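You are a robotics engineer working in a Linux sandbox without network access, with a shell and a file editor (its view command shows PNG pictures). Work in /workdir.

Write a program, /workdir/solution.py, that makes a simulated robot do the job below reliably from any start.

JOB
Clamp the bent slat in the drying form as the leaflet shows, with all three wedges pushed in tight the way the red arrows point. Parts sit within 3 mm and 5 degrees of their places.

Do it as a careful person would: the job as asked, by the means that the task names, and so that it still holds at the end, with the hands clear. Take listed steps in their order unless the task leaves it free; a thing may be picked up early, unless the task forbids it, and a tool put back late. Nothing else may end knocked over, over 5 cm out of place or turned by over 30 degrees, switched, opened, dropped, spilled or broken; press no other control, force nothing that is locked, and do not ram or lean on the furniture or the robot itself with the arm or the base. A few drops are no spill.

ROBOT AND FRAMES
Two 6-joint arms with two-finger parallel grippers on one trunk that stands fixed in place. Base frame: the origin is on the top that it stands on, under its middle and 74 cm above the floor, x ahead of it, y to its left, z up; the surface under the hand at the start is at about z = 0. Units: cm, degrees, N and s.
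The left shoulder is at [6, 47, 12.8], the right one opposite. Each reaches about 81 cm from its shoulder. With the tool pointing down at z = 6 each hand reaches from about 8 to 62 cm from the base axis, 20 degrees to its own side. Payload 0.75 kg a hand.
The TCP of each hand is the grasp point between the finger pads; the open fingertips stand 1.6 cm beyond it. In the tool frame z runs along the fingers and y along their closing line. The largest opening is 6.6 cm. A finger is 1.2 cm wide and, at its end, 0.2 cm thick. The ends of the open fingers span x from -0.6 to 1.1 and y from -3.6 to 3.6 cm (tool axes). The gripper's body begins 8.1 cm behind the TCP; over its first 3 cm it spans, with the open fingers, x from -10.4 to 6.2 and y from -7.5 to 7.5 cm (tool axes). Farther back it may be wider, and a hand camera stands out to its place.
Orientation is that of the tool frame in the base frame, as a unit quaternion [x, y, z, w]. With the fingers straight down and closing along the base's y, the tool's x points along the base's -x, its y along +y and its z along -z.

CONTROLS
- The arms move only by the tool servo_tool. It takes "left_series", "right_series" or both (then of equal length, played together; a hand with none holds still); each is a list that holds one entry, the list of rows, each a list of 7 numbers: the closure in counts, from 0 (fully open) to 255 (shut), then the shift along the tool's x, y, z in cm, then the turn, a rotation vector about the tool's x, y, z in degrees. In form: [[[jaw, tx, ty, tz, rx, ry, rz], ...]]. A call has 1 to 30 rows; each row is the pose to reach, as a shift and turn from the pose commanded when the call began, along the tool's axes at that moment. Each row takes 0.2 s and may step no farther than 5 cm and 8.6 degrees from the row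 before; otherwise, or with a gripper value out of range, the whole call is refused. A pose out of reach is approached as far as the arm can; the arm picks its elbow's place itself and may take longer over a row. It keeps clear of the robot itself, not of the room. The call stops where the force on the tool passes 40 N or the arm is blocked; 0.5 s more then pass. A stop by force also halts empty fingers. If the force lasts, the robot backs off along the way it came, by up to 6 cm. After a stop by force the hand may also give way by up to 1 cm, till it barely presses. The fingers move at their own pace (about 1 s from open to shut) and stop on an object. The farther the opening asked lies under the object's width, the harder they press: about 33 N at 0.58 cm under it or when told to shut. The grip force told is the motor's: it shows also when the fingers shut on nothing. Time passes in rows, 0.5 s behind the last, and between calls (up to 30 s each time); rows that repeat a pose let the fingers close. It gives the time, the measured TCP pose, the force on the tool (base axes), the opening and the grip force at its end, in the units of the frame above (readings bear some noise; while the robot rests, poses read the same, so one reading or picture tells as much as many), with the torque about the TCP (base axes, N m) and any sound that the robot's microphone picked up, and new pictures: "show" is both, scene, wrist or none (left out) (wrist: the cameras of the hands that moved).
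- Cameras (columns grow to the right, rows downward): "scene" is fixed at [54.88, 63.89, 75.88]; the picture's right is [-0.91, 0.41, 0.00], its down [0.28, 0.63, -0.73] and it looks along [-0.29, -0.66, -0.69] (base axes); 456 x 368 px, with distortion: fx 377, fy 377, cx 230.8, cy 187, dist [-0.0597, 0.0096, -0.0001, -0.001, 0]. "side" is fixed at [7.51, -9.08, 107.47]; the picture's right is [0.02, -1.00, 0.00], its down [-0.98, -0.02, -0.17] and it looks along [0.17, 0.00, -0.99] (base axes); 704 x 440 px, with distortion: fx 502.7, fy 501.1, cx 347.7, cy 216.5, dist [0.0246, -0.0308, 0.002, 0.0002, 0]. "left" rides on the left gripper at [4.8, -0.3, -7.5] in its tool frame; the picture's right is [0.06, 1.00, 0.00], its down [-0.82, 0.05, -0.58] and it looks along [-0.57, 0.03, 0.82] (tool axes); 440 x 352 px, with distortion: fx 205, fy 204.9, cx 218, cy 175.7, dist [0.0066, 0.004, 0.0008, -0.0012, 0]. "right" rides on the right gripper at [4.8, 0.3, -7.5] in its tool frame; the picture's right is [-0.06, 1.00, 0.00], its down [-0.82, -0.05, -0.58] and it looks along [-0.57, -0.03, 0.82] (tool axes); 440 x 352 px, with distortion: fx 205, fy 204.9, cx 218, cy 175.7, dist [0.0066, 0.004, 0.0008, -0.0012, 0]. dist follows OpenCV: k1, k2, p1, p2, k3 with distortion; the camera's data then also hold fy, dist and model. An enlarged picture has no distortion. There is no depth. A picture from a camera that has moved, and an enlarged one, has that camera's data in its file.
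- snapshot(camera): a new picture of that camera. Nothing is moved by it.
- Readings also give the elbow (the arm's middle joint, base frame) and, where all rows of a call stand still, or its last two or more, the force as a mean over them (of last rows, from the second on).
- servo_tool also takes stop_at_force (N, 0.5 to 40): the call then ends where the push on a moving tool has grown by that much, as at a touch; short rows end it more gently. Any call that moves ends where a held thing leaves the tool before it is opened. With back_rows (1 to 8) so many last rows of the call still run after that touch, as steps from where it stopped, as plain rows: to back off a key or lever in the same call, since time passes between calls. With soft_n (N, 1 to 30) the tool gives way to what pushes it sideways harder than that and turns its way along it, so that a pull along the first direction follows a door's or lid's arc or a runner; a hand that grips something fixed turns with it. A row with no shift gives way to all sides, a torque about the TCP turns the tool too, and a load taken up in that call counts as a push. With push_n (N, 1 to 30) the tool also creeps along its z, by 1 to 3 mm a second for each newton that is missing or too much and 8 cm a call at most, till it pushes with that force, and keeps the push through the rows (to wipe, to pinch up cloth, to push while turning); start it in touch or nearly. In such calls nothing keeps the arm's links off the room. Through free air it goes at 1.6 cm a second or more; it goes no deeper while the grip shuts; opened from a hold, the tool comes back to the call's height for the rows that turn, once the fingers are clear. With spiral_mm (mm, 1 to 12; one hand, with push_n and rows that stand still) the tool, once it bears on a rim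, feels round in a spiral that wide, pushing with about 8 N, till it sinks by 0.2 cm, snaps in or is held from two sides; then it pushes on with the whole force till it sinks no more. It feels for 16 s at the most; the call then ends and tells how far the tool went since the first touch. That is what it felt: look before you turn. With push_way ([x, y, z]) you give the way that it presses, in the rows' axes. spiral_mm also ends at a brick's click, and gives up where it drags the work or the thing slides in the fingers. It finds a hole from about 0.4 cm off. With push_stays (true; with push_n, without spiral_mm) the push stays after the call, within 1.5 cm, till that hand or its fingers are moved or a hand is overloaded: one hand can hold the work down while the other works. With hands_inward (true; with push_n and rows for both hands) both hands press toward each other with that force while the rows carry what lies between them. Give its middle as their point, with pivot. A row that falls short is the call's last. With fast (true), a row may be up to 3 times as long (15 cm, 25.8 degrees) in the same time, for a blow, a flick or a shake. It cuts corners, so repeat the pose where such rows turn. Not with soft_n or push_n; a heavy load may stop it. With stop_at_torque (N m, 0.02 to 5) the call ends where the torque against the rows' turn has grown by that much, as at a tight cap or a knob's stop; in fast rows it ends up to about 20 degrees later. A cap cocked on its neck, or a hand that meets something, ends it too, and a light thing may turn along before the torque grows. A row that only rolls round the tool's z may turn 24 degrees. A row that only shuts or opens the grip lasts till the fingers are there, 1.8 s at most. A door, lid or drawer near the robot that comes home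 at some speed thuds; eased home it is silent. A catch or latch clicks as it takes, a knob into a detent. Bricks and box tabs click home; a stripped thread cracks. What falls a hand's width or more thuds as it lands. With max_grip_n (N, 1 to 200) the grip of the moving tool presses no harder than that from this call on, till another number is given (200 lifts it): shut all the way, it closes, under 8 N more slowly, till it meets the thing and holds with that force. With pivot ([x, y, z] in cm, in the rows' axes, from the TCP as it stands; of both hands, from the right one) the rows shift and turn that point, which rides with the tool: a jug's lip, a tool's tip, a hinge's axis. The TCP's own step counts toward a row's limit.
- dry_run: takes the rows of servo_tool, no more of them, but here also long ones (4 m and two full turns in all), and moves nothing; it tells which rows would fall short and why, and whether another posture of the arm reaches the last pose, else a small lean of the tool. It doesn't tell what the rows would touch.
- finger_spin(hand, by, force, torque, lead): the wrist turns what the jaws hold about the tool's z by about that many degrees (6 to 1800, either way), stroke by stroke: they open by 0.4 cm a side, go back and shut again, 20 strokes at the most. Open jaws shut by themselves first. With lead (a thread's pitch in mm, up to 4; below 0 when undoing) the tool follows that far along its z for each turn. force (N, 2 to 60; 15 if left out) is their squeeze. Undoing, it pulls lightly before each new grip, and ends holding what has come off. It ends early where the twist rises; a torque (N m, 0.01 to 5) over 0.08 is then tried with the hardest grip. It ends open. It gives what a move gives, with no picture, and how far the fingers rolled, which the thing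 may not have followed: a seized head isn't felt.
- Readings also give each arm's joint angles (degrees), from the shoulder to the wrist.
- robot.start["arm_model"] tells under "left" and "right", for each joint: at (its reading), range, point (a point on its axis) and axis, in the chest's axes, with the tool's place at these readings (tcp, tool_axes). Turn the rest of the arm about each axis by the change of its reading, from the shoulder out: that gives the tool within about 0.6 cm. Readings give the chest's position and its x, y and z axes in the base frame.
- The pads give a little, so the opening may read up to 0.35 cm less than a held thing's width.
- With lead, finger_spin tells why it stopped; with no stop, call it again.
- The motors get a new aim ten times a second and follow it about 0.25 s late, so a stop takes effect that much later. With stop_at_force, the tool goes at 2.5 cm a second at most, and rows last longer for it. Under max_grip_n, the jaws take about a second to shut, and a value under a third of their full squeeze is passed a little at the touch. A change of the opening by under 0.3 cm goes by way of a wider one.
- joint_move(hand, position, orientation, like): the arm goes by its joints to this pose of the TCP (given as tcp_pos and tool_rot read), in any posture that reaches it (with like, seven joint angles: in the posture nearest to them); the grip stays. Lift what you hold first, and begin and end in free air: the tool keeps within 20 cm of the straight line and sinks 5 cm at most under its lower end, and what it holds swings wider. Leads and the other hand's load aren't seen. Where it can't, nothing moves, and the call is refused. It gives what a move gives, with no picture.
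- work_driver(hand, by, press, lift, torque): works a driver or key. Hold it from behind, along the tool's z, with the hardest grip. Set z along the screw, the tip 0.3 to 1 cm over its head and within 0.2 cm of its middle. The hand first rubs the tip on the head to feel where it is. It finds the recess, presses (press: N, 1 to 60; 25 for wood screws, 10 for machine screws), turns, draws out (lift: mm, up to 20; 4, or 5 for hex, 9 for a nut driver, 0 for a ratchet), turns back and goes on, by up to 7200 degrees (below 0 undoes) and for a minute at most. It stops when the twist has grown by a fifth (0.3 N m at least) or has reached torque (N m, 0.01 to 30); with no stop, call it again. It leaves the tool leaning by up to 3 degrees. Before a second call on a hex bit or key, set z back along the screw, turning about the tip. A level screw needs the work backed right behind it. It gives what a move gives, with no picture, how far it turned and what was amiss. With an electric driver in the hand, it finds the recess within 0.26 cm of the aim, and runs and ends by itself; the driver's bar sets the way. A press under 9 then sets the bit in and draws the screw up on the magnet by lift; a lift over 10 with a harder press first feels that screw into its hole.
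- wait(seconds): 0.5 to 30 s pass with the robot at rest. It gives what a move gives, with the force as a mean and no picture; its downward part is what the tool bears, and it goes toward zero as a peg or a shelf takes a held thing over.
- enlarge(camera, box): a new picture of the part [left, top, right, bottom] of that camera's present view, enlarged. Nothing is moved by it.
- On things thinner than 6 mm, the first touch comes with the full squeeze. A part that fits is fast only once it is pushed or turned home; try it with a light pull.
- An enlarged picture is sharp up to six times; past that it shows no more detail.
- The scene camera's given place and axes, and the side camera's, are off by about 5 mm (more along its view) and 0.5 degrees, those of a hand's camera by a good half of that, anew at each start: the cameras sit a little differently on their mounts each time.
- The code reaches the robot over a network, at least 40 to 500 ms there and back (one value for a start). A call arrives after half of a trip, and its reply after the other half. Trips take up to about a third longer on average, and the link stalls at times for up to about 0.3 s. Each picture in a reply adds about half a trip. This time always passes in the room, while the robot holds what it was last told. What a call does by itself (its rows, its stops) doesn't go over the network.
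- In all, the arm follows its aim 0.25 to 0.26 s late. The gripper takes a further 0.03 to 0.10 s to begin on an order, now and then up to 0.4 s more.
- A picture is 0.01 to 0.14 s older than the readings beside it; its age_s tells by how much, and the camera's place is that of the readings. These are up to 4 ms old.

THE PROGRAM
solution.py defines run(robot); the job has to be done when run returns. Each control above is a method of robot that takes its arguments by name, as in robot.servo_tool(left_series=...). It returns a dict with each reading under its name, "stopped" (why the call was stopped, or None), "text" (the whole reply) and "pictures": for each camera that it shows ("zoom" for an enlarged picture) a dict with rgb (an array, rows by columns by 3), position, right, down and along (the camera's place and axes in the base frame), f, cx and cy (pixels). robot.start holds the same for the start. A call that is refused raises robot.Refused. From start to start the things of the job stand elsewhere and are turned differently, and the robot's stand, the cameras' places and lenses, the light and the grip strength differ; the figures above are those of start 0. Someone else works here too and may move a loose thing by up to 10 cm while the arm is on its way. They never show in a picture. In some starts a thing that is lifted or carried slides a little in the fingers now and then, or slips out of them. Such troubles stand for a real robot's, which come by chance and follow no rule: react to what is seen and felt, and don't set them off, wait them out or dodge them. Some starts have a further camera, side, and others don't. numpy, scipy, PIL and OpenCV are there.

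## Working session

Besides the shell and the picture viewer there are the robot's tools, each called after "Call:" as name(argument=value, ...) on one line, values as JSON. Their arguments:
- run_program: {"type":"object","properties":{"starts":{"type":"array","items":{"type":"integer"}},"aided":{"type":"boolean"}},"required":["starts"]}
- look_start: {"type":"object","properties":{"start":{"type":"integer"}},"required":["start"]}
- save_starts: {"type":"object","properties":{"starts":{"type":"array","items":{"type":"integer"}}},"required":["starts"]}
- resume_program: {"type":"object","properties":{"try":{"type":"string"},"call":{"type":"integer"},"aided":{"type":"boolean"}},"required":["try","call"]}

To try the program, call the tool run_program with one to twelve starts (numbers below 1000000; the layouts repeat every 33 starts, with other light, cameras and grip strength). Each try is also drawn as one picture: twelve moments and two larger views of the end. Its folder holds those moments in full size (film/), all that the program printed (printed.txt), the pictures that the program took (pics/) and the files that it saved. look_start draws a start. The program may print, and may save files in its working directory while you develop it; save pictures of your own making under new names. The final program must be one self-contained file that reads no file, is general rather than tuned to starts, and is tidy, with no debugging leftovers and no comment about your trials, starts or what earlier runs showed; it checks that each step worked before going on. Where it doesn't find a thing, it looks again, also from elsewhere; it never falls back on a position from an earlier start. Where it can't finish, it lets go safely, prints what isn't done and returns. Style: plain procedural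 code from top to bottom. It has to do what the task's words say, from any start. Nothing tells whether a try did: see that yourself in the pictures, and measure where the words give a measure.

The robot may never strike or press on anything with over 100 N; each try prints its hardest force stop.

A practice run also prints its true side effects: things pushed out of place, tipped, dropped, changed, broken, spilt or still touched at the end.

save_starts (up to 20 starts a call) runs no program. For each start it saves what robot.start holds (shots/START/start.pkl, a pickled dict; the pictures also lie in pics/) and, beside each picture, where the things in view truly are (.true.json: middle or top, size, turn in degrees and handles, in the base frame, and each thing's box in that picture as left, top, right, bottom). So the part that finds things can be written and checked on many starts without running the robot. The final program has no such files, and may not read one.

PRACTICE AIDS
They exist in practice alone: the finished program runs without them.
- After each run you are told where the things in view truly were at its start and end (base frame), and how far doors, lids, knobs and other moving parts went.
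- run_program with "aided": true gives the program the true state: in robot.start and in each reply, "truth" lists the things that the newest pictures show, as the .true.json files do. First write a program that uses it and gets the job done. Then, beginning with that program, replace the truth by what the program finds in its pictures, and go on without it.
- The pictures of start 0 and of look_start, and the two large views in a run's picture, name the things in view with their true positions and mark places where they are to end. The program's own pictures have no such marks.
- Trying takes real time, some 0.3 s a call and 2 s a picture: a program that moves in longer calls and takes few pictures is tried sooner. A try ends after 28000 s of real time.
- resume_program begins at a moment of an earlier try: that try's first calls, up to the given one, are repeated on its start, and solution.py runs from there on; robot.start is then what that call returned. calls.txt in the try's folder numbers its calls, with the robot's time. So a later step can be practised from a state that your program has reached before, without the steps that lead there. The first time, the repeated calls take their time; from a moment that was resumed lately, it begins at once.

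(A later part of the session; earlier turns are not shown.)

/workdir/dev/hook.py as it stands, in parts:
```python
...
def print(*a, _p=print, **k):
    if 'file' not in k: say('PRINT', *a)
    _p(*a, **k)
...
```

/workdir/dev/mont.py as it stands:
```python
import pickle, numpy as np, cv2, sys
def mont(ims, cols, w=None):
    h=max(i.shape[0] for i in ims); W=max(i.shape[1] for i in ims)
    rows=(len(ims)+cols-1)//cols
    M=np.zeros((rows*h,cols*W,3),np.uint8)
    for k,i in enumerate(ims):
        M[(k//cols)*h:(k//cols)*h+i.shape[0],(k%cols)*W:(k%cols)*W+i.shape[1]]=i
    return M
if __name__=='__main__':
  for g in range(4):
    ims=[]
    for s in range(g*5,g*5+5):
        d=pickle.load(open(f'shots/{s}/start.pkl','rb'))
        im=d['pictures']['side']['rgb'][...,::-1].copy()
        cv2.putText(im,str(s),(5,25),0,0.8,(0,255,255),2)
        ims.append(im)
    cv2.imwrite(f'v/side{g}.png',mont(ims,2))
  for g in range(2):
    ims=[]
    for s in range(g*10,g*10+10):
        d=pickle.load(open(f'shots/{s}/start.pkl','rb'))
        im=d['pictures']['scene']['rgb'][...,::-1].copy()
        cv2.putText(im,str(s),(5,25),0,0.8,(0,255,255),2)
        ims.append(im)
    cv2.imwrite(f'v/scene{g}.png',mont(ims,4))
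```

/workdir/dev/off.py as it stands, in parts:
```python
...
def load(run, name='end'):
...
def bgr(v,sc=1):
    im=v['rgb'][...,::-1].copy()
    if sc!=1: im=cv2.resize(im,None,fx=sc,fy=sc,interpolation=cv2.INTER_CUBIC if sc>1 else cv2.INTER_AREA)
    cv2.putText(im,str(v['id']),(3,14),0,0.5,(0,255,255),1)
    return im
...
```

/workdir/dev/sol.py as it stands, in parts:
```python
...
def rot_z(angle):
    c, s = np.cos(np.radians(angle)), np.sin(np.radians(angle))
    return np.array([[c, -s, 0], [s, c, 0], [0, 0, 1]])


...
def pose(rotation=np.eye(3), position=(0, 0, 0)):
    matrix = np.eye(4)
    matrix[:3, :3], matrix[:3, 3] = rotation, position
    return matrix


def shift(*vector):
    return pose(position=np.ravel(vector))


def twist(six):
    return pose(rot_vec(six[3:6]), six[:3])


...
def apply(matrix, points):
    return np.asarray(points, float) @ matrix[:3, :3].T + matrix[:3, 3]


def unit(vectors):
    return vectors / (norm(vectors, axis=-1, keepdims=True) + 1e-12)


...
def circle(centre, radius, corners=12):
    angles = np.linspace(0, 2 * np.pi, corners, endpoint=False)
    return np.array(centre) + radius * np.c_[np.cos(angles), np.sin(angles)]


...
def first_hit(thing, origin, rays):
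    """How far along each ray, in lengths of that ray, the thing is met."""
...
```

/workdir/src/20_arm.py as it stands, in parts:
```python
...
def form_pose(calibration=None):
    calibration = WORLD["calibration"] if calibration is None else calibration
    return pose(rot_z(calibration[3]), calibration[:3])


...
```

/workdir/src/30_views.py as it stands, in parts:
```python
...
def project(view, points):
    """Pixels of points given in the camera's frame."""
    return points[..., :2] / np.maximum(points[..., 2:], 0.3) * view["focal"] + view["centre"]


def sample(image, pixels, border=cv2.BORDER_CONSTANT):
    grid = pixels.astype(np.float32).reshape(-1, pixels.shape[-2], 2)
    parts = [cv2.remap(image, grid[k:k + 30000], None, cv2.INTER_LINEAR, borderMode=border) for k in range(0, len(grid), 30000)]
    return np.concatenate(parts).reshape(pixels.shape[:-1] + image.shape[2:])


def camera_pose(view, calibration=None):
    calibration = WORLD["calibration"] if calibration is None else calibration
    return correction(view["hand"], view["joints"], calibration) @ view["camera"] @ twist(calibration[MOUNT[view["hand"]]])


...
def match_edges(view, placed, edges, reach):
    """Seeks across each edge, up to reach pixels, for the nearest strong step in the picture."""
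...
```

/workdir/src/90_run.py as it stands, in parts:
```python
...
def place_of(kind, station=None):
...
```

```bash
cd /workdir && cat src/90_run.py dev/hook.py dev/t_job.py dev/off.py dev/fits.py dev/dims.py; ls runs; cat runs/010_start7/out.txt | tail -60
```

```text
# ---------------------------------------------------------------- the job
# Places are given in the form's frame. A station is one hole with its arrow, dog and wedge.

SET_DOWN_GAP = {"slat": 1.6, "block": 3.1}
WEDGE_ANGLE = np.degrees(np.arctan(0.1))


def place_of(kind, station=None):
    if kind == "slat":
        return shift(ARC_CENTRE - np.mean(SLAT_RADII), 0, BOARD_TOP + SLAT_HEIGHT / 2)
    if kind == "block":
        return shift(ARC_CENTRE - np.mean(BLOCK_RADII), 0, BOARD_TOP + BLOCK_HEIGHT / 2)
    if kind == "dog":
        return shift(*HOLES[station], BOARD_TOP - PIN_LENGTH + DOG_LENGTH / 2)
    return wedge_place(station, 0, 0)


def wedge_place(station, short, gap):
    """A wedge with one face along the block, that far short of tight and that far off the block."""
    face = station_frame(STATIONS[station], BLOCK_RADII[1] + gap, BOARD_TOP + WEDGE_HEIGHT / 2)
    return face @ shift(0.5 - short, 0.875, 0) @ pose(rot_z(-WEDGE_ANGLE))


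def first_place(kind, station):
    """Where a part is let go of, before it is pushed home."""
    if kind in BANDS:
        return shift(-SET_DOWN_GAP[kind], 0, 0) @ place_of(kind)
    return place_of(kind, station) if kind == "dog" else wedge_place(station, 3.0, 0.28)


def fetch(kind, goal):
    """Picks up the handiest loose part of a kind with a grip that suits the goal; gives hand and goal for that grip."""
    for _ in range(7):
        loose = [thing for thing in WORLD["things"] if thing["kind"] == kind and not thing.get("settled")]
        plans = [(plan_carry(thing, goal, False), thing) for thing in loose]
        if min(plan["cost"] for plan, _ in plans) > 14:
            plans = [(plan_carry(thing, goal), thing) for thing in loose]
        plan, thing = min(plans, key=lambda entry: entry[0]["cost"])
        if plan["cost"] == np.inf:
            raise Trouble(f"there is no way to grip the {kind} and bring it to its place")
        if pick_up(thing, plan):
            if plan["final"]:
                return plan["hand"], plan["to"]
            set_aside(plan["hand"], plan["to"])
    raise Trouble(f"the {kind} can't be picked up")


def error_of(thing, station, distance, hands):
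    """Looks at a part on the form; gives its shift and turn from its place, in that place's axes."""
    place = place_of(thing["kind"], station)
    view = look_at(apply(form_pose(), place[:3, 3]), distance, hands)
    form = form_as_seen(view)
    thing["loose"] = 2.0
    if not lies_as_known(with_close_up(view, thing), thing, 0.7):
        raise Trouble(f"the {thing['kind']} isn't seen where it was put")
    error = untwist(inv(form @ place) @ thing["pose"])
    thing["pose"] = form_pose() @ inv(form) @ thing["pose"]
    return error


def lay_band(kind):
    """Stands the slat or the block on the board and pushes it against what is behind it."""
    hand, goal = fetch(kind, form_pose() @ first_place(kind, None))
    thing, hands = WORLD["held"][hand], [hand, OTHER[hand]]
    goal = carry_over(hand, goal, 4.5) @ goal
    lower(hand, above(goal, 0.7), 0.1)
    move(hand, above(tool_for(hand, goal), -0.2), 0.6)
    let_go(hand)
    error = error_of(thing, None, 30, hands)
    height = SLAT_HEIGHT if kind == "slat" else BLOCK_HEIGHT
    push_home(thing, [-thing["width"] / 2, 0, 1.3 - height / 2], form_pose()[:3, 0], -error[0], 4, hands)
    error = error_of(thing, None, 30, hands)
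    thing["settled"] = True


def set_dog(station):
    hand, goal = fetch("dog", form_pose() @ first_place("dog", station))
    thing, tip = WORLD["held"][hand], (0, 0, -DOG_LENGTH / 2)
    seen = carry_over(hand, goal, PIN_LENGTH + 3.5)
    lower(hand, above(seen @ goal, PIN_LENGTH + 0.7), 0.15, tip)
    goal = form_as_seen(measure_in_hand(hand, 0.3)) @ inv(form_pose()) @ goal
    lower(hand, above(goal, PIN_LENGTH + 0.4), 0.07, tip)
    move(hand, above(tool_for(hand, goal), PIN_LENGTH - 1.0), 0.4)
    left = (inv(goal) @ tool_pose(hand) @ thing["in_hand"])[2, 3]
    if left > PIN_LENGTH - 0.55:
        press(hand, np.array([0, 0, -1.0]), 8, spiral_mm=5)
    else:
        move(hand, above(tool_for(hand, goal), -0.2), 0.5)
    let_go(hand)
    error = error_of(thing, station, 21, [hand, OTHER[hand]])
    thing["settled"] = True


def drive_wedge(thing, station, force, hands):
    error = error_of(thing, station, 21, hands)
    direction = (form_pose() @ place_of("wedge", station))[:3, 0]
    push_home(thing, [-3.2, 0, -0.2], direction, max(-error[0] - 0.3, 0), force, hands)


def set_wedge(station):
    hand, goal = fetch("wedge", form_pose() @ first_place("wedge", station))
    thing, tip = WORLD["held"][hand], (3.2, 0, 0)
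    turn = inv(form_pose() @ first_place("wedge", station)) @ goal
    entry = form_pose() @ wedge_place(station, 4.6, 0.45) @ turn
    seen = carry_over(hand, entry, 4.5)
    lower(hand, above(seen @ entry, 3.5), 0.1, tip)
    lower(hand, above(seen @ entry, 0.3), 0.12, tip)
    move(hand, above(tool_for(hand, seen @ goal), 0.2), 0.6)
    move(hand, above(tool_for(hand, seen @ goal), -0.1), 0.6)
    let_go(hand)
    drive_wedge(thing, station, 5, ["right", "left"])
    thing["settled"] = True
    return thing


def begin(robot):
    WORLD.clear()
    WORLD.update(robot=robot, reply=robot.start, things=[], held={}, shunned=[], form_found=False, wall=np.inf,
                 calibration=np.r_[30.0, -5.0, np.zeros(26)], covariance=np.diag(CALIBRATION_SPREAD ** 2),
                 table_colours={hand: [] for hand in SHOULDER},
                 arms={hand: {"command": read_pose(hand, robot.start), "bias": np.zeros(6), "jaw": FULL_OPENING}
                       for hand in SHOULDER})


def get_bearings():
    """Calibrates both arms on the form, and finds the leaflet and the parts."""
    views = []
    for hand in ("right", "left"):
        take_over(hand)
        views += calibrate(hand)[:1]
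        views += survey(hand)
        if hand == "right":
            WORLD["things"].append(find_leaflet(views))
            WORLD["wall"] = apply(WORLD["things"][0]["pose"], [LEAFLET_DEPTH + 2, 0, 0])[0]
        for view in views:
            if view["hand"] == hand:
                calibrate_on_form(view)
    take_stock(views)


def do_job():
    get_bearings()
    lay_band("slat")
    lay_band("block")
    for station in range(3):
        set_dog(station)
    wedges = [set_wedge(station) for station in range(3)]
    for station, wedge in enumerate(wedges):
        drive_wedge(wedge, station, 15, ["right", "left"])
    for station, wedge in enumerate(wedges):
        error_of(wedge, station, 21, ["right", "left"])
    park("right")
    park("left")


# ======== development hooks
import pickle, sys, time, traceback, functools
np.set_printoptions(precision=2, suppress=True, linewidth=200)
OUT = open('out.txt', 'w')
def say(*a): print('%6.1f' % WORLD.get('reply', {}).get('time_s', 0), *a, file=OUT, flush=True)
def print(*a, _p=print, **k):
    if 'file' not in k: say('PRINT', *a)
    _p(*a, **k)
def dump(name, **kw):
    W = {k: v for k, v in WORLD.items() if k not in ('robot', 'reply', 'views')}
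    W['reply'] = {k: v for k, v in WORLD['reply'].items() if k != 'pictures'}
    pickle.dump(dict(W=W, **kw), open(name + '.pkl', 'wb'))
VIEWS, FITS = [], []
def brief(m): return '%s yaw %.1f tilt %.1f' % (m[:3, 3], bearing(m[:3, 0]), np.degrees(np.arccos(np.clip(abs(m[2, 2]), -1, 1))))
def wrapped(name, after=None, before=None):
    f = globals()[name]
    def g(*a, **k):
        c = before(*a, **k) if before else None
        t = time.process_time(); r = f(*a, **k); WORLD['cpu'] = time.process_time() - t
        if after: after(r, c, *a, **k)
        return r
    globals()[name] = g
def _mv(v, c, hand, picture, reply):
    v['id'] = len(VIEWS); VIEWS.append((hand, picture, {k: x for k, x in reply.items() if k != 'pictures'}))
wrapped('make_view', _mv)
def _fit(r, c, views, kind, edges, place, *a, **k):
    WORLD['fit'] = 'v%s share %.2f n %d' % ([v['id'] for v in views], r[2], r[3])
    if kind and len(views) < 3: FITS.append((kind, [(v['id'], place(r[0], v)) for v in views], r[2], r[3]))
wrapped('fit_edges', _fit)
wrapped('send', lambda r, c, hand, goals, **o: (r['stopped'] or o) and say('    send', hand, {k: v for k, v in o.items() if k != 'push_way'}, 'moved', tool_pose(hand)[:3, 3] - c, 'F', r[hand + '_contact_force'], (r['stopped'] or '')[:160], [l for l in r['text'].split('\n') if 'spiral' in l or 'sound' in l][:2]), lambda hand, *a, **k: tool_pose(hand)[:3, 3])
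wrapped('settle', lambda r, c, hand, goal, *a, **k: r > 0.15 and say('    settle', hand, 'left %.2f' % r, tool_pose(hand)[:3, 3] - goal[:3, 3], 'in %.1f s' % (WORLD['reply']['time_s'] - c)), lambda *a, **k: WORLD['reply']['time_s'])
wrapped('search', lambda r, c, views, kind, *a, **k: say('  search', kind, [v['id'] for v in views][:4], ['%s t%.2f' % (brief(t['pose']), t['trust']) for t in r], 'cpu %.1f' % WORLD['cpu']))
wrapped('plan_carry', lambda r, c, thing, *a: say('  plan', thing['kind'], thing['pose'][:3, 3], 'cost %.1f' % r['cost'], r.get('hand'), r.get('grip'), r.get('final'), 'cpu %.1f' % WORLD['cpu']))
wrapped('pick_up', lambda r, c, thing, plan: say(' pick', thing['kind'], r, 'opening', opening(plan['hand'])), lambda thing, plan: say(' PICK', thing['kind'], plan['hand'], brief(plan['from'] @ GRIPS[thing['kind']][plan['grip']]['pose']), '->', brief(plan['to'] @ GRIPS[thing['kind']][plan['grip']]['pose'])))
wrapped('lies_as_known', lambda r, c, views, thing, reach: say('   lies', thing['kind'], r, WORLD['fit'], 'change', untwist(inv(c) @ thing['pose'])), lambda views, thing, reach: thing['pose'])
wrapped('measure_in_hand', lambda r, c, hand, *a: say('   in hand', WORLD['fit'], 'change', untwist(shift(-FINGERTIP) @ WORLD['held'][hand]['in_hand'] @ inv(c) @ shift(FINGERTIP)), 'opening', opening(hand)), lambda hand, *a: WORLD['held'][hand]['in_hand'])
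wrapped('form_as_seen', lambda r, c, view: say('   form', WORLD['fit'], untwist(inv(form_pose()) @ r)))
wrapped('error_of', lambda r, c, thing, station, *a: say(' ERROR', thing['kind'], station, r))
wrapped('plan_push', lambda r, c, thing, spot, d, length, *a, **k: say(' push', thing['kind'], r[0], brief(r[1]), 'length %.2f' % length))
wrapped('let_go', None, lambda hand: say(' let go', hand, brief(inv(form_pose()) @ tool_pose(hand) @ WORLD['held'][hand]['in_hand']), 'F', WORLD['reply'][hand + '_contact_force']))
def guarded(robot, fn):
    try: fn(robot)
    except Exception: traceback.print_exc(file=OUT); print(traceback.format_exc()[-300:])
    finally:
        say('form', WORLD['calibration'][:4], 'cpu %.0f' % time.process_time()); dump('end', views=VIEWS, fits=FITS, truth=robot.start.get('truth')); OUT.flush()
def job(robot):
    begin(robot); do_job()
def run(robot): guarded(robot, job)
import sys, pickle, json, importlib
sys.path.insert(0,'/workdir/dev')
import numpy as np, cv2
import sol as S
from sol import *
from mont import mont
np.set_printoptions(precision=2, suppress=True, linewidth=200)
def load(run, name='end'):
    d=pickle.load(open(f'/workdir/runs/{run}/{name}.pkl','rb'))
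    WORLD.clear(); WORLD.update(d['W'])
    vs=[]
    for k,(hand,pic,rep) in enumerate(d['views']):
        v=make_view(hand,pic,rep); v['id']=k; v['pic']=pic; v['reply']=rep
        f=np.array([pic['f'],pic.get('fy',pic['f'])]); M=np.array([[f[0],0,pic['cx']],[0,f[1],pic['cy']],[0,0,1]])
        v['rgb']=cv2.undistort(pic['rgb'],M,np.array(pic.get('dist',np.zeros(5)),float))
        vs.append(v)
    return d,vs
def bgr(v,sc=1):
    im=v['rgb'][...,::-1].copy()
    if sc!=1: im=cv2.resize(im,None,fx=sc,fy=sc,interpolation=cv2.INTER_CUBIC if sc>1 else cv2.INTER_AREA)
    cv2.putText(im,str(v['id']),(3,14),0,0.5,(0,255,255),1)
    return im
def draw(im,v,thing,sc=1,col=(0,255,0),others=()):
    placed=inv(camera_pose(v))@thing['pose']
    if 'edges' in SHAPES[thing['kind']]:
        e=visible_edges(v,placed,SHAPES[thing['kind']]['edges'],thing['kind'],others)
    else: e=SHAPES[thing['kind']]['skin']
    if not len(e): return
    p=apply(placed,e[:,:3]); p=p[p[:,2]>1]
    for u in project(v,p):
        if abs(u).max()<5000: cv2.circle(im,tuple(np.int32((u+0.5)*sc*16-8)),10,col,-1,cv2.LINE_AA,4)
KIND={'bent slat':'slat','curved clamping block':'block','bench dog':'dog','wedge':'wedge','dog stand':'stand','leaflet':'leaflet'}
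def truth_things(T):
    out=[]
    for t in T:
        k=KIND.get(t['name']); c=np.array(t['centre'],float); y=t['yaw']
        if not k: continue
        if k=='slat': P=pose(rot_z(y+90),c)@shift(-1.64,0,0)
        if k=='block': P=pose(rot_z(y+90),c)@shift(-1.7,0,0)
        if k=='wedge': P=pose(rot_z(y+180),c)
        if k=='stand': P=pose(rot_z(y+90),c)
        if k=='dog': P=pose(rot_z(y-90)@rot_y(t.get('tilt',0)),c)
        if k=='leaflet': P=pose(rot_z(y+90)@rot_x(90),[c[0],c[1],0])@shift(-9.65,0,0)
        out.append({'kind':k,'pose':P,'t':t})
    return out
import sys; sys.path.insert(0,'/workdir/dev')
from off import *
# fits.py run view ids...  : overlays the last fit of each kind in these views
d=pickle.load(open(f'/workdir/runs/{sys.argv[1]}/end.pkl','rb')); WORLD.update(d['W']); ims=[]
for k in map(int,sys.argv[2:]):
    hand,pic,rep=d['views'][k]; v=make_view(hand,pic,rep); v['id']=k
    f=v['focal']; M=np.array([[f[0],0,pic['cx']],[0,f[1],pic['cy']],[0,0,1]]); v['rgb']=cv2.undistort(pic['rgb'],M,np.array(pic.get('dist',np.zeros(5)),float))
    v['rgb']=np.uint8(255*(v['rgb']/255.)**0.75); sc=1.2; im=bgr(v,sc); last={}
    for kind,pl,share,n in d['fits']:
        for i,placed in pl:
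            if i==k: last[kind]=placed
    for kind,placed in last.items():
        e=visible_edges(v,placed,SHAPES[kind]['edges'],kind,())
        if len(e):
            for u in project(v,apply(placed,e[:,:3])): cv2.circle(im,tuple(np.int32((u+0.5)*sc*16-8)),9,(255,120,0) if kind=='form' else (0,255,0),-1,cv2.LINE_AA,4)
    ims.append(im)
cv2.imwrite('/workdir/v/a.png',mont(ims,3))
import sys; sys.path.insert(0,'dev')
from off import *
from scipy.optimize import least_squares
d,vs=load('009_start8')
def wedge_edges(p):
    L,a,b,c,H=p   # thick width a, thin from y=b..c
    o=np.array([[-L/2,-1.2],[L/2,-1.2+b],[L/2,-1.2+c],[-L/2,-1.2+a]])
    rows=[]
    for k in range(4):
        s=o[(k+1)%4]-o[k]; al=np.r_[unit(s),0]; out=al@rot_z(90); sp=o[k]-o[k-1]; op=np.r_[unit(sp),0]@rot_z(90)
        for t in np.linspace(.1,.9,20 if k%2==0 else 7):
            rows.append([*(o[k]+t*s),H-2.1,*al,0,0,1,*out]); rows.append([*(o[k]+t*s),-2.1,*al,0,0,-1,*out])
        for t in np.linspace(.1,.9,12): rows.append([*o[k],-2.1+t*H,0,0,1,*op,*out])
    return np.array(rows)
def dog_edges(p):
    r0,h0,rp,hp,R,ht,rt,L=p
    prof=np.array([[r,0,z-3.8] for r,z in [(0,0),(r0,0),(rp,h0),(rp,hp),(R,hp),(R,L-ht),(rt,L),(0,L)]])
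    normals=unit(np.diff(prof,axis=0))@rot_y(-90); edges=[]
    for k,(a,b) in enumerate(zip(prof,prof[1:])):
        for angle in range(0,360,10):
            here,before,after=rot_z(angle),rot_z(angle-5),rot_z(angle+5)
            if k: edges.append(np.r_[here@a,here[:,1],here@normals[k-1],here@normals[k]])
            for part in np.linspace(0,1,[0,4,12,0,20,5,0][k]+2)[1:-1]:
                edges.append(np.r_[here@(a+(b-a)*part),here@unit(b-a),before@normals[k],after@normals[k]])
    return np.array(edges)
def fit(kind,fn,p0,items,nshared):
    # items: (view, pose0); every view has its own small slack
    x=np.r_[p0,np.zeros(6*len(items))]; n=len(p0)
    for it,reach in enumerate((14,10,7,5,4,3,3,3)):
        ms=[]
        for i,(v,P) in enumerate(items):
            placed=inv(camera_pose(v))@P@twist(x[n+6*i:n+6*i+6]); E=fn(x[:n]); E=np.c_[E,np.arange(len(E))]
            eye=inv(placed)[:3,3]; tw=unit(eye-E[:,:3]); f,s=(tw*E[:,6:9]).sum(1),(tw*E[:,9:12]).sum(1); sharp=(E[:,6:9]*E[:,9:12]).sum(1)<0.5
            E=E[np.where(sharp,np.maximum(f,s)>0.1,f*s<0)]; pts=apply(placed,E[:,:3]); px=project(v,pts)
            keep=((px>5)&(px<[434,345])).all(1)&(sample(v['mask'],px)==0)&(first_hit({'kind':kind,'pose':placed},np.zeros(3),pts)>1-0.35/norm(pts,axis=1))
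            E=E[keep]; ms.append((E[:,12].astype(int),match_edges(v,placed,E[:,:12],reach)))
        def res(x):
            E=fn(x[:n]); r=[]
            for i,((v,P),(idx,m)) in enumerate(zip(items,ms)):
                placed=inv(camera_pose(v))@P@twist(x[n+6*i:n+6*i+6])
                r.append(((project(v,apply(placed,E[idx,:3]))*m['across']).sum(1)-m['at'])*np.sqrt(m['trust']))
            r.append((x[n:].reshape(-1,6)/[.3,.3,.3,1,1,4]).ravel()); r.append((x[:n]-p0)/0.3)
            if kind=='dog': r.append([(x[7]-7.6)*300,(x[4]-1.2)*100])
            else: r.append([(x[0]-6.4)*100,(x[4]-4.2)*100])
            return np.concatenate(r)
        x=least_squares(res,x,loss='cauchy',f_scale=max(0.7,reach/4),max_nfev=8).x
    print(kind,np.round(x[:n],3).tolist()); print(x[n:].reshape(-1,6))
    ims=[]
    for i,((v,P),(idx,m)) in enumerate(zip(items,ms)):
        im=bgr(v,2); placed=inv(camera_pose(v))@P@twist(x[n+6*i:n+6*i+6]); px=project(v,apply(placed,fn(x[:n])[idx,:3]))
        for u in px: cv2.circle(im,tuple(np.int32((u+.5)*32-8)),12,(0,255,0),-1,cv2.LINE_AA,4)
        c=np.clip(np.int32(px.mean(0)*2),200,[880-200,702-200]); ims.append(im[c[1]-200:c[1]+200,c[0]-200:c[0]+200])
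    return ims
V={v['id']:v for v in vs}
best=None
for yaw in (32+90,32-90,32,212):
    P=pose(rot_z(yaw),(28-.2,-32,2.1)); r=fit_edges([V[k] for k in (16,18,20,22,24,26)],'wedge',SHAPES['wedge']['edges'],lambda t,v:inv(camera_pose(v))@P@twist(t),np.zeros(6),np.diag([1,1,.2,1,1,10.])**2,1.0)
    print(yaw,r[0],r[2:]); 
    if best is None or r[2]>best[0]: best=(r[2],P@twist(r[0]))
ims=fit('wedge',wedge_edges,np.array([6.4,2.4,0,1.0,4.2]),[(V[k],best[1]) for k in (17,19,21,23,25,27)],0)
P=pose(np.eye(3),(19.1,-24.9,3.8)); r=fit_edges([V[4],V[6]],'dog',SHAPES['dog']['edges'],lambda t,v:inv(camera_pose(v))@P@twist(t),np.zeros(6),np.diag([1,1,.2,1,1,1.])**2,1.0); P=P@twist(r[0]); print(r[0],r[2:])
best=None
for yaw in (39,219):
    Q=pose(rot_z(yaw)@rot_y(90),(22.7,-22,1.2)); r=fit_edges([V[k] for k in (8,10,12,14)],'dog',SHAPES['dog']['edges'],lambda t,v:inv(camera_pose(v))@Q@twist(t),np.zeros(6),np.diag([.2,1,1,8,1,1.])**2,1.0); print(yaw,r[0],r[2:])
    if best is None or r[2]>best[0]: best=(r[2],Q@twist(r[0]))
ims+=fit('dog',dog_edges,np.array([.55,.3,.73,2.3,1.2,.5,.8,7.6]),[(V[5],P),(V[7],P)]+[(V[k],best[1]) for k in (9,11,13,15)],0)
cv2.imwrite('v/a.png',mont(ims,4))
001_start0
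003_start0
004_start0
004_start8
005_start0
006_start0
007_start0
008_start1
008_start10
008_start11
008_start16
008_start2
008_start3
008_start4
008_start5
008_start6
008_start7
008_start8
008_start9
009_start8
010_start7
  87.8   search stand [0, 4, 5, 6] ['[ 35.21 -24.87   1.11] yaw 0.4 tilt 0.3 t0.76'] cpu 2.1
  87.8   search slat [0, 4, 5, 6] ['[35.66 24.23  2.51] yaw -82.2 tilt 0.0 t0.49'] cpu 3.6
  87.8   search block [0, 4, 5, 6] ['[42.69 37.28  1.39] yaw 73.4 tilt 0.5 t0.74'] cpu 1.4
  87.8   search wedge [0, 4, 5, 6] ['[ 38.21 -42.13   1.9 ] yaw -113.1 tilt 0.2 t0.77', '[ 28.59 -37.12   1.96] yaw -26.5 tilt 0.2 t0.77', '[ 18.76 -24.99   1.92] yaw 24.7 tilt 0.1 t0.72'] cpu 2.6
  87.8   search dog [0, 4, 5, 6] ['[ 24.68 -15.76   3.61] yaw -138.3 tilt 0.2 t0.73', '[ 19.26 -11.18   3.71] yaw 113.7 tilt 0.2 t0.68', '[48.53 -4.32  3.65] yaw -170.3 tilt 0.3 t0.53'] cpu 7.1
  87.8   plan slat [35.66 24.23  2.51] cost 1.0 left 7 True cpu 0.7
  87.8  PICK slat left [36.38 24.33  4.3 ] yaw -172.2 tilt 14.0 -> [33.39 -0.66  6.98] yaw -89.5 tilt 14.0
 111.6    lies slat True v[19] share 0.78 n 73 change [-0.06 -0.36 -0.06  0.01  0.11  0.18]
 115.9    lies slat True v[20] share 0.77 n 74 change [-0.05 -0.01 -0.03  0.02  0.12  0.1 ]
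 125.0  pick slat True opening 1.09
 130.5    in hand v[21] share 1.00 n 42 change [-0.04  0.03  0.17  1.25  4.46 -0.43] opening 1.09
 130.5    form v[21] share 1.00 n 90 [ 0.1   0.08  0.02 -0.02  0.03  0.18]
 140.6     settle left left 0.25 [-0.03 -0.1   0.45] in 6.1 s
 142.4  let go left [-1.48 -0.04  5.58] yaw -0.1 tilt 0.6 F [0.7, 0.5, 1.7]
 155.2    form v[22] share 0.90 n 286 [-0.05  0.05 -0.    0.1  -0.03 -0.08]
 155.2    lies slat True v[22] share 0.72 n 122 change [-0.04  0.53  0.15  0.8  -1.68  1.2 ]
 155.2  ERROR slat None [-1.47  0.45  0.38  0.21 -2.05  1.17]
 155.2  push slat left [32.21 -0.6   5.53] yaw -172.6 tilt 28.9 length 1.47
 172.6     send left {'push_n': 4} moved [ 0.53 -0.36 -0.11] F [-4.9, 5.8, -0.2]  []
 181.3    form v[23] share 0.92 n 257 [-0.03  0.06 -0.    0.07 -0.01 -0.07]
 181.3    lies slat True v[23] share 0.61 n 103 change [-0.25 -0.27 -0.05 -0.5  -2.1  -1.3 ]
 181.3  ERROR slat None [-0.34  0.13  0.33 -0.31 -4.14 -0.06]
 181.3   plan block [42.69 37.28  1.39] cost 2.4 left 15 True cpu 0.5
 181.3  PICK block left [42.86 37.21  2.55] yaw 163.3 tilt 7.0 -> [30.3  -1.59  5.25] yaw 90.5 tilt 7.0
 188.0    lies block True v[24] share 0.97 n 85 change [ 0.16 -0.02 -0.02 -0.04  0.07  0.08]
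 192.3    lies block True v[25] share 0.97 n 87 change [-0.   -0.06 -0.05 -0.03  0.1   0.04]
 200.4  pick block True opening 1.93
 205.7    in hand v[26] share 0.97 n 66 change [-0.15 -0.04  0.09 -0.07 -0.39  0.37] opening 1.93
 205.7    form v[26] share 0.97 n 29 [0. 0. 0. 0. 0. 0.]
 214.9  let go left [-4.61 -0.06  4.52] yaw -0.2 tilt 0.7 F [1.5, -0.9, -0.1]
 224.2    form v[27] share 0.89 n 181 [ 0.05  0.04  0.01  0.12 -0.02  0.02]
 224.2    lies block False v[27] share 0.96 n 123 change [ 0.  0.  0. -0. -0.  0.]
Traceback (most recent call last):
  File "solution.py", line 1715, in guarded
    try: fn(robot)
         ~~^^^^^^^
  File "solution.py", line 1720, in job
    begin(robot); do_job()
                  ~~~~~~^^
  File "solution.py", line 1662, in do_job
    lay_band("block")
    ~~~~~~~~^^^^^^^^^
  File "solution.py", line 1587, in lay_band
    error = error_of(thing, None, 30, hands)
  File "solution.py", line 1692, in g
    t = time.process_time(); r = f(*a, **k); WORLD['cpu'] = time.process_time() - t
                                 ~^^^^^^^^^
  File "solution.py", line 1573, in error_of
    raise Trouble(f"the {thing['kind']} isn't seen where it was put")
<run_path>.Trouble: the block isn't seen where it was put
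 224.2 PRINT    t = time.process_time(); r = f(*a, **k); WORLD['cpu'] = time.process_time() - t
                                 ~^^^^^^^^^
  File "solution.py", line 1573, in error_of
    raise Trouble(f"the {thing['kind']} isn't seen where it was put")
<run_path>.Trouble: the block isn't seen where it was put

 224.2 form [35.   -1.37 -0.17  0.48] cpu 36
```

```bash
cd /workdir && ls runs/010_start7 runs/010_start7/film | head -40; python3 - <<'E'
import json,glob
for f in sorted(glob.glob('shots/7/pics/*scene*.true.json')):
    for t in json.load(open(f)) if isinstance(json.load(open(f)),list) else json.load(open(f)).get('things',[]):
        print(t)
E
ls shots/7 shots/7/pics
```

```text
runs/010_start7:
calls.txt
end.pkl
film
film.png
out.txt
pics
printed.txt
solution.py

runs/010_start7/film:
00_0s.png
01_18s.png
02_32s.png
03_48s.png
04_64s.png
05_82s.png
06_108s.png
07_131s.png
08_147s.png
09_174s.png
10_194s.png
11_225s.png
{'name': 'bent slat', 'centre': [36.0, 22.5, 2.6], 'size': [28.4, 4.4, 5.2], 'yaw': -173.0, 'tilt': 0, 'foot_top_z': [0.0, 5.2], 'box': [135, 201, 215, 251]}
{'name': 'curved clamping block', 'centre': [43.6, 38.8, 1.5], 'size': [30.2, 5.4, 3.0], 'yaw': -17.0, 'tilt': 0, 'foot_top_z': [0.0, 3.0], 'box': [82, 216, 134, 296]}
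{'name': 'bench dog', 'centre': [24.5, -15.8, 3.8], 'size': [2.4, 2.4, 7.6], 'yaw': -104.0, 'tilt': 0, 'foot_top_z': [0.0, 7.6], 'box': [276, 158, 284, 178]}
{'name': 'wedge', 'centre': [37.9, -42.3, 2.1], 'size': [6.4, 2.4, 4.2], 'yaw': 67.0, 'tilt': 0, 'foot_top_z': [0.0, 4.2], 'box': [280, 109, 298, 124]}
{'name': 'bench dog', 'centre': [48.6, -4.6, 3.8], 'size': [2.4, 2.4, 7.6], 'yaw': -50.0, 'tilt': 0, 'foot_top_z': [0.0, 7.6], 'box': [200, 145, 203, 164]}
{'name': 'wedge', 'centre': [18.5, -25.0, 2.1], 'size': [6.4, 2.4, 4.2], 'yaw': -156.0, 'tilt': 0, 'foot_top_z': [0.0, 4.2], 'box': [299, 157, 321, 173]}
{'name': 'bench dog', 'centre': [19.1, -11.2, 3.8], 'size': [2.4, 2.4, 7.6], 'yaw': -174.0, 'tilt': 0, 'foot_top_z': [0.0, 7.6], 'box': [282, 173, 291, 194]}
{'name': 'wedge', 'centre': [28.3, -37.3, 2.1], 'size': [6.4, 2.4, 4.2], 'yaw': 153.0, 'tilt': 0, 'foot_top_z': [0.0, 4.2], 'box': [298, 124, 313, 144]}
{'name': 'dog stand', 'centre': [35.0, -25.0, 1.3], 'size': [3.6, 17.0, 2.6], 'yaw': -90.0, 'tilt': 0, 'foot_top_z': [0.0, 2.6], 'box': [246, 130, 293, 161]}
{'name': 'leaflet', 'centre': [62.7, -1.5, 13.3], 'size': [42.0, 19.3, 26.5], 'yaw': -90.0, 'tilt': 0, 'foot_top_z': [0.0, 26.5], 'box': [88, 52, 223, 199]}
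shots/7:
pics
start.pkl

shots/7/pics:
000_left.json
000_left.png
000_left.true.json
000_right.json
000_right.png
000_right.true.json
000_scene.json
000_scene.png
000_scene.true.json
000_side.json
000_side.png
000_side.true.json
```

```bash
cd /workdir && python3 dev/fits.py 010_start7 19 20 21 22 23 27
```

```text
(no output)
```

View /workdir/v/a.png

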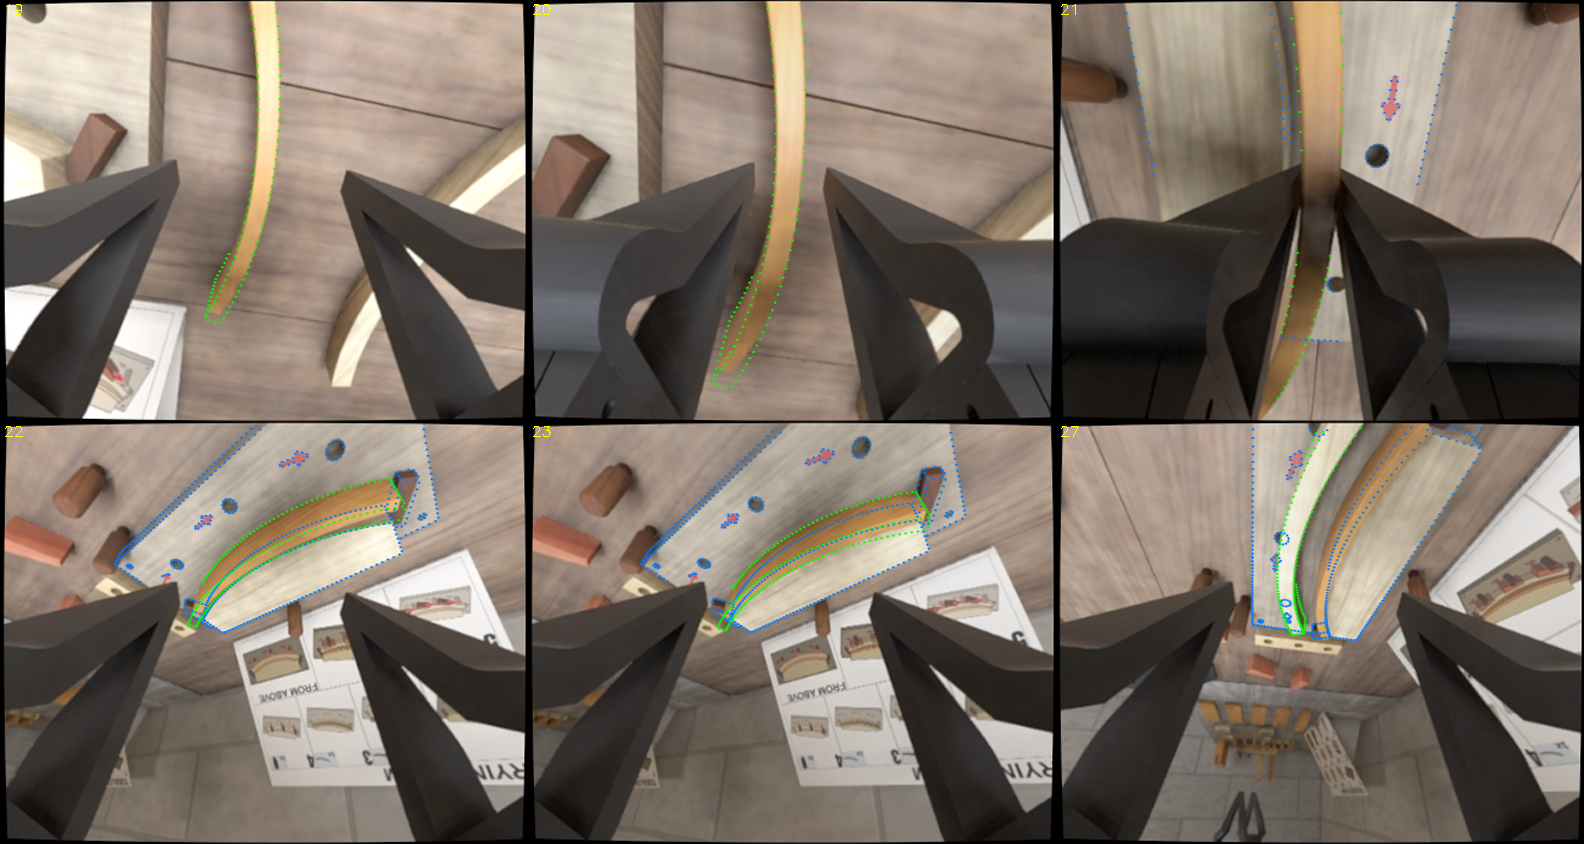

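```bash
cd /workdir && cat > dev/crop.py <<'E'
import sys; sys.path.insert(0,'/workdir/dev')
from off import *
# crop.py run kind ids...
d,vs=load(sys.argv[1]); ims=[]
for a in sys.argv[2:]:
    k,x0,y0,x1,y1=map(int,a.split(','))
    im=np.uint8(255*(vs[k]['rgb'][y0:y1,x0:x1,::-1]/255.)**0.8); s=520/max(im.shape[:2]); im=cv2.resize(im,None,fx=s,fy=s,interpolation=cv2.INTER_CUBIC)
    c=np.zeros((520,520,3),np.uint8); c[:im.shape[0],:im.shape[1]]=im; cv2.putText(c,str(k),(3,14),0,0.5,(0,255,255),1); ims.append(c)
cv2.imwrite('/workdir/v/a.png',mont(ims,3))
E
python3 dev/crop.py 010_start7 22,140,20,380,200 23,140,20,380,200 27,150,0,370,200 14,0,0,440,352 15,0,0,440,352 16,0,0,440,352
```

```text
(no output)
```

View /workdir/v/a.png

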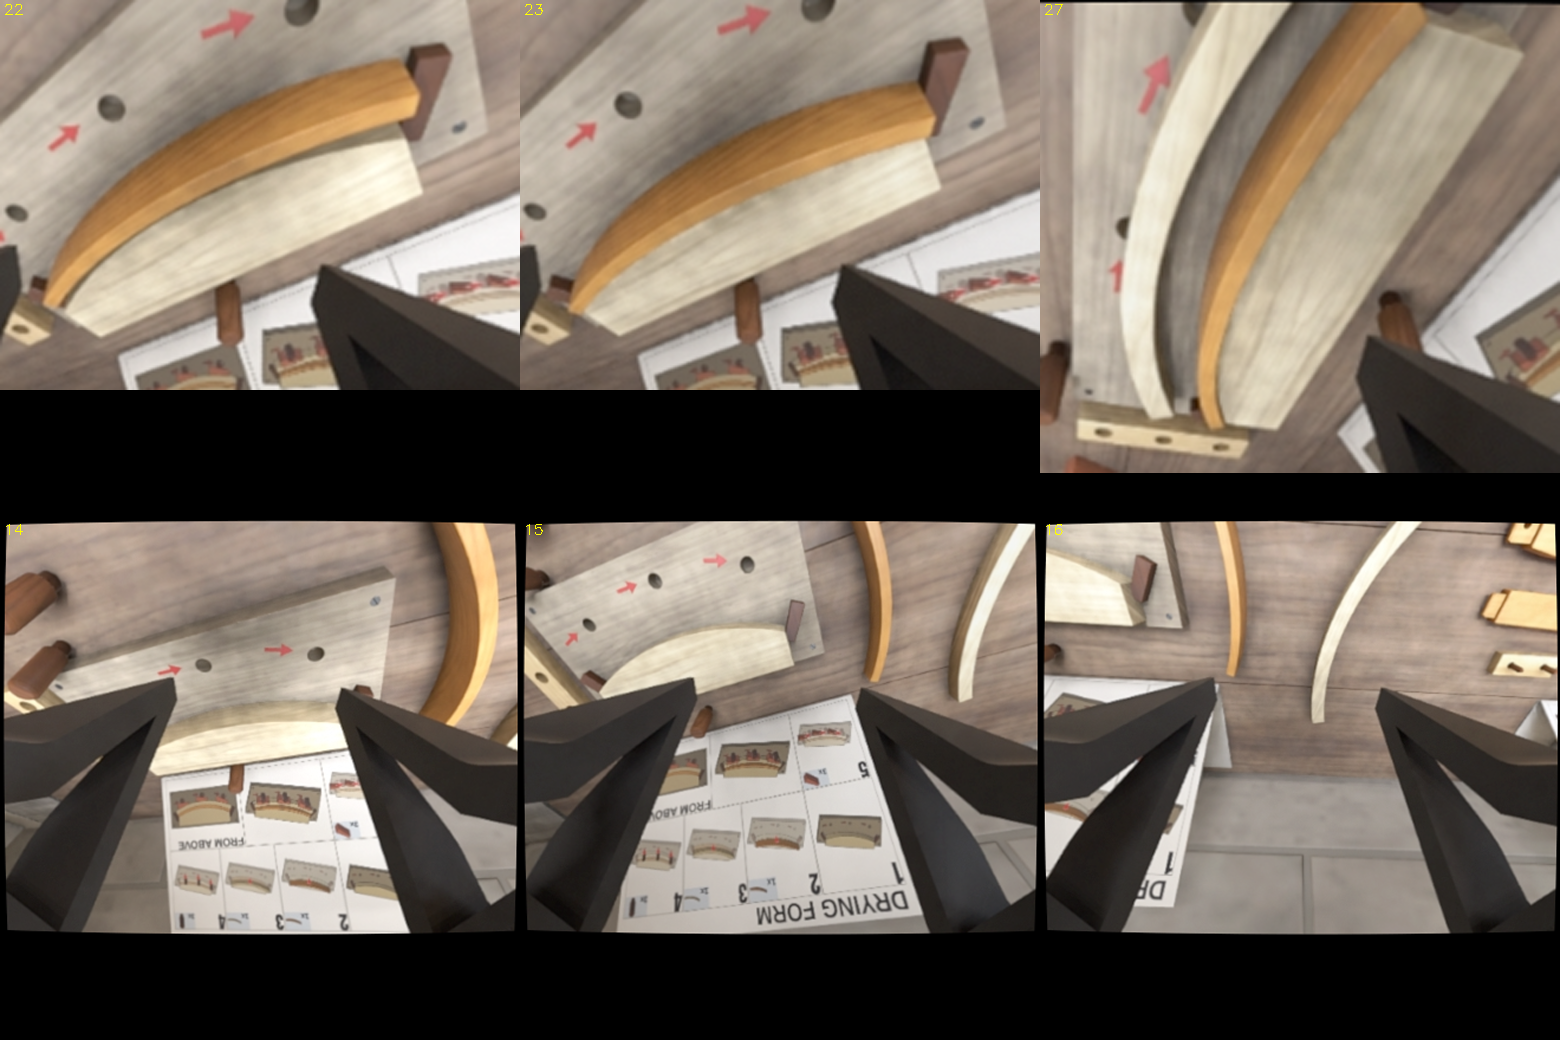

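```bash
cd /workdir && cat > dev/dims3.py <<'E'
import sys; sys.path.insert(0,'dev')
from off import *
from scipy.optimize import least_squares
d,vs=load('010_start7')
US=np.array([0,.25,.5,.75,1.])
from scipy.interpolate import CubicSpline
def edges(p):
    r0,r1,ha=p[:3]; hs=p[3:]; H=CubicSpline(np.r_[-US[:0:-1],US],np.r_[hs[:0:-1],hs])
    rows=[]
    def pt(r,u,z): a=np.radians(u*ha); return np.array([30.6-r*np.cos(a),r*np.sin(a),z-2.6])
    for u in np.linspace(-.98,.98,50):
        for r,s in((r0,-1),(r1,1)):
            n=unit(pt(r+s,u,0)-pt(r,u,0))
            rows.append([*pt(r,u,H(u)),*unit(pt(r,u+.01,H(u+.01))-pt(r,u,H(u))),0,0,1,*n])
            rows.append([*pt(r,u,0),*unit(pt(r,u+.01,0)-pt(r,u,0)),0,0,-1,*n])
    for u in(-1,1):
        t=unit(pt(r0,u*1.01,0)-pt(r0,u,0))
        for f in np.linspace(.2,.8,4):
            r=r0+f*(r1-r0); n=unit(pt(r+1,u,0)-pt(r,u,0))
            rows.append([*pt(r,u,H(u)),*n,0,0,1,*t]); rows.append([*pt(r,u,0),*n,0,0,-1,*t])
        for f in np.linspace(.1,.9,8):
            for r,s in((r0,-1),(r1,1)): rows.append([*pt(r,u,f*H(u)),0,0,1,*unit(pt(r+s,u,0)-pt(r,u,0)),*t])
    return np.array(rows)
last={}
for kind,pl,share,n in d['fits']:
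    for i,placed in pl: last[kind,i]=placed
F=form_pose(); home=F@place_of('slat'); P0=pose(rot_z(-82.2),(35.66,24.23,2.43))
def cam(k): return last['form',k]@inv(F) if k in(22,23,27) else inv(camera_pose(vs[k]))
items=[(vs[k],cam(k)@P) for k,P in ((14,P0),(15,P0),(16,P0),(17,P0),(19,P0),(20,P0),(22,home@shift(-1.45,.3,0)),(23,home@shift(-.1,.2,0)),(27,home@shift(-.1,.2,0)))]
p0=np.array([30,31.2,27.05,5.2,5.1,4.7,4.2,3.5]); n=len(p0); x=np.r_[p0,np.zeros(6*len(items))]
for it,reach in enumerate((7,6,5,4,3,3,3)):
    ms=[]
    for i,(v,P) in enumerate(items):
        placed=P@twist(x[n+6*i:n+6*i+6]); E=edges(x[:n]); E=np.c_[E,np.arange(len(E))]
        eye=inv(placed)[:3,3]; tw=unit(eye-E[:,:3]); f,s=(tw*E[:,6:9]).sum(1),(tw*E[:,9:12]).sum(1)
        E=E[np.maximum(f,s)>0.1]; pts=apply(placed,E[:,:3]); px=project(v,pts)
        keep=((px>5)&(px<[434,345])).all(1)&(sample(v['mask'],px)==0)
        if v['id']>21: keep&=first_hit({'kind':'form','pose':cam(v['id'])@F},np.zeros(3),pts)>1-0.35/norm(pts,axis=1)
        E=E[keep]; ms.append((E[:,12].astype(int),match_edges(v,placed,E[:,:12],reach)))
    def res(x):
        E=edges(x[:n]); r=[]
        for i,((v,P),(idx,m)) in enumerate(zip(items,ms)):
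            placed=P@twist(x[n+6*i:n+6*i+6])
            r.append(((project(v,apply(placed,E[idx,:3]))*m['across']).sum(1)-m['at'])*np.sqrt(m['trust']))
        r.append((x[n:].reshape(-1,6)/[.2,.2,.03,.1,.1,1]).ravel()); r.append((x[:n]-p0)/[.05,.05,.3,.1,1,1,1,1])
        return np.concatenate(r)
    x=least_squares(res,x,loss='cauchy',f_scale=max(0.7,reach/4),max_nfev=4).x
print(np.round(x[:n],3).tolist()); print(x[n:].reshape(-1,6))
ims=[]
for i,((v,P),(idx,m)) in enumerate(zip(items,ms)):
    im=bgr(v,2); px=project(v,apply(P@twist(x[n+6*i:n+6*i+6]),edges(x[:n])[idx,:3]))
    for u in px: cv2.circle(im,tuple(np.int32((u+.5)*32-8)),12,(0,255,0),-1,cv2.LINE_AA,4)
    c=np.clip(np.int32(px.mean(0)*2),230,[880-230,702-230]); ims.append(im[c[1]-230:c[1]+230,c[0]-230:c[0]+230])
cv2.imwrite('v/a.png',mont([ims[k] for k in (0,3,5,6,7,8)],3))
E
time python3 dev/dims3.py
```

```text
[29.991, 31.213, 27.269, 4.917, 4.853, 4.595, 4.148, 3.751]
[[-0.35 -0.2   0.08 -0.01 -0.01 -0.08]
 [-0.13 -0.2  -0.   -0.02  0.01 -0.1 ]
 [ 0.17 -0.09 -0.    0.01 -0.02 -0.08]
 [ 0.11  0.08 -0.01  0.04 -0.01 -0.13]
 [-0.08 -0.1   0.02  0.01 -0.01 -0.12]
 [-0.11 -0.11  0.06  0.04 -0.02 -0.17]
 [ 0.28  0.58  0.   -0.05 -0.01  0.21]
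 [ 0.1  -0.13 -0.01  0.08 -0.04 -0.22]
 [ 0.08 -0.17 -0.01  0.05 -0.02 -0.17]]
real	0m27.510s
user	0m24.996s
sys	0m0.675s
```

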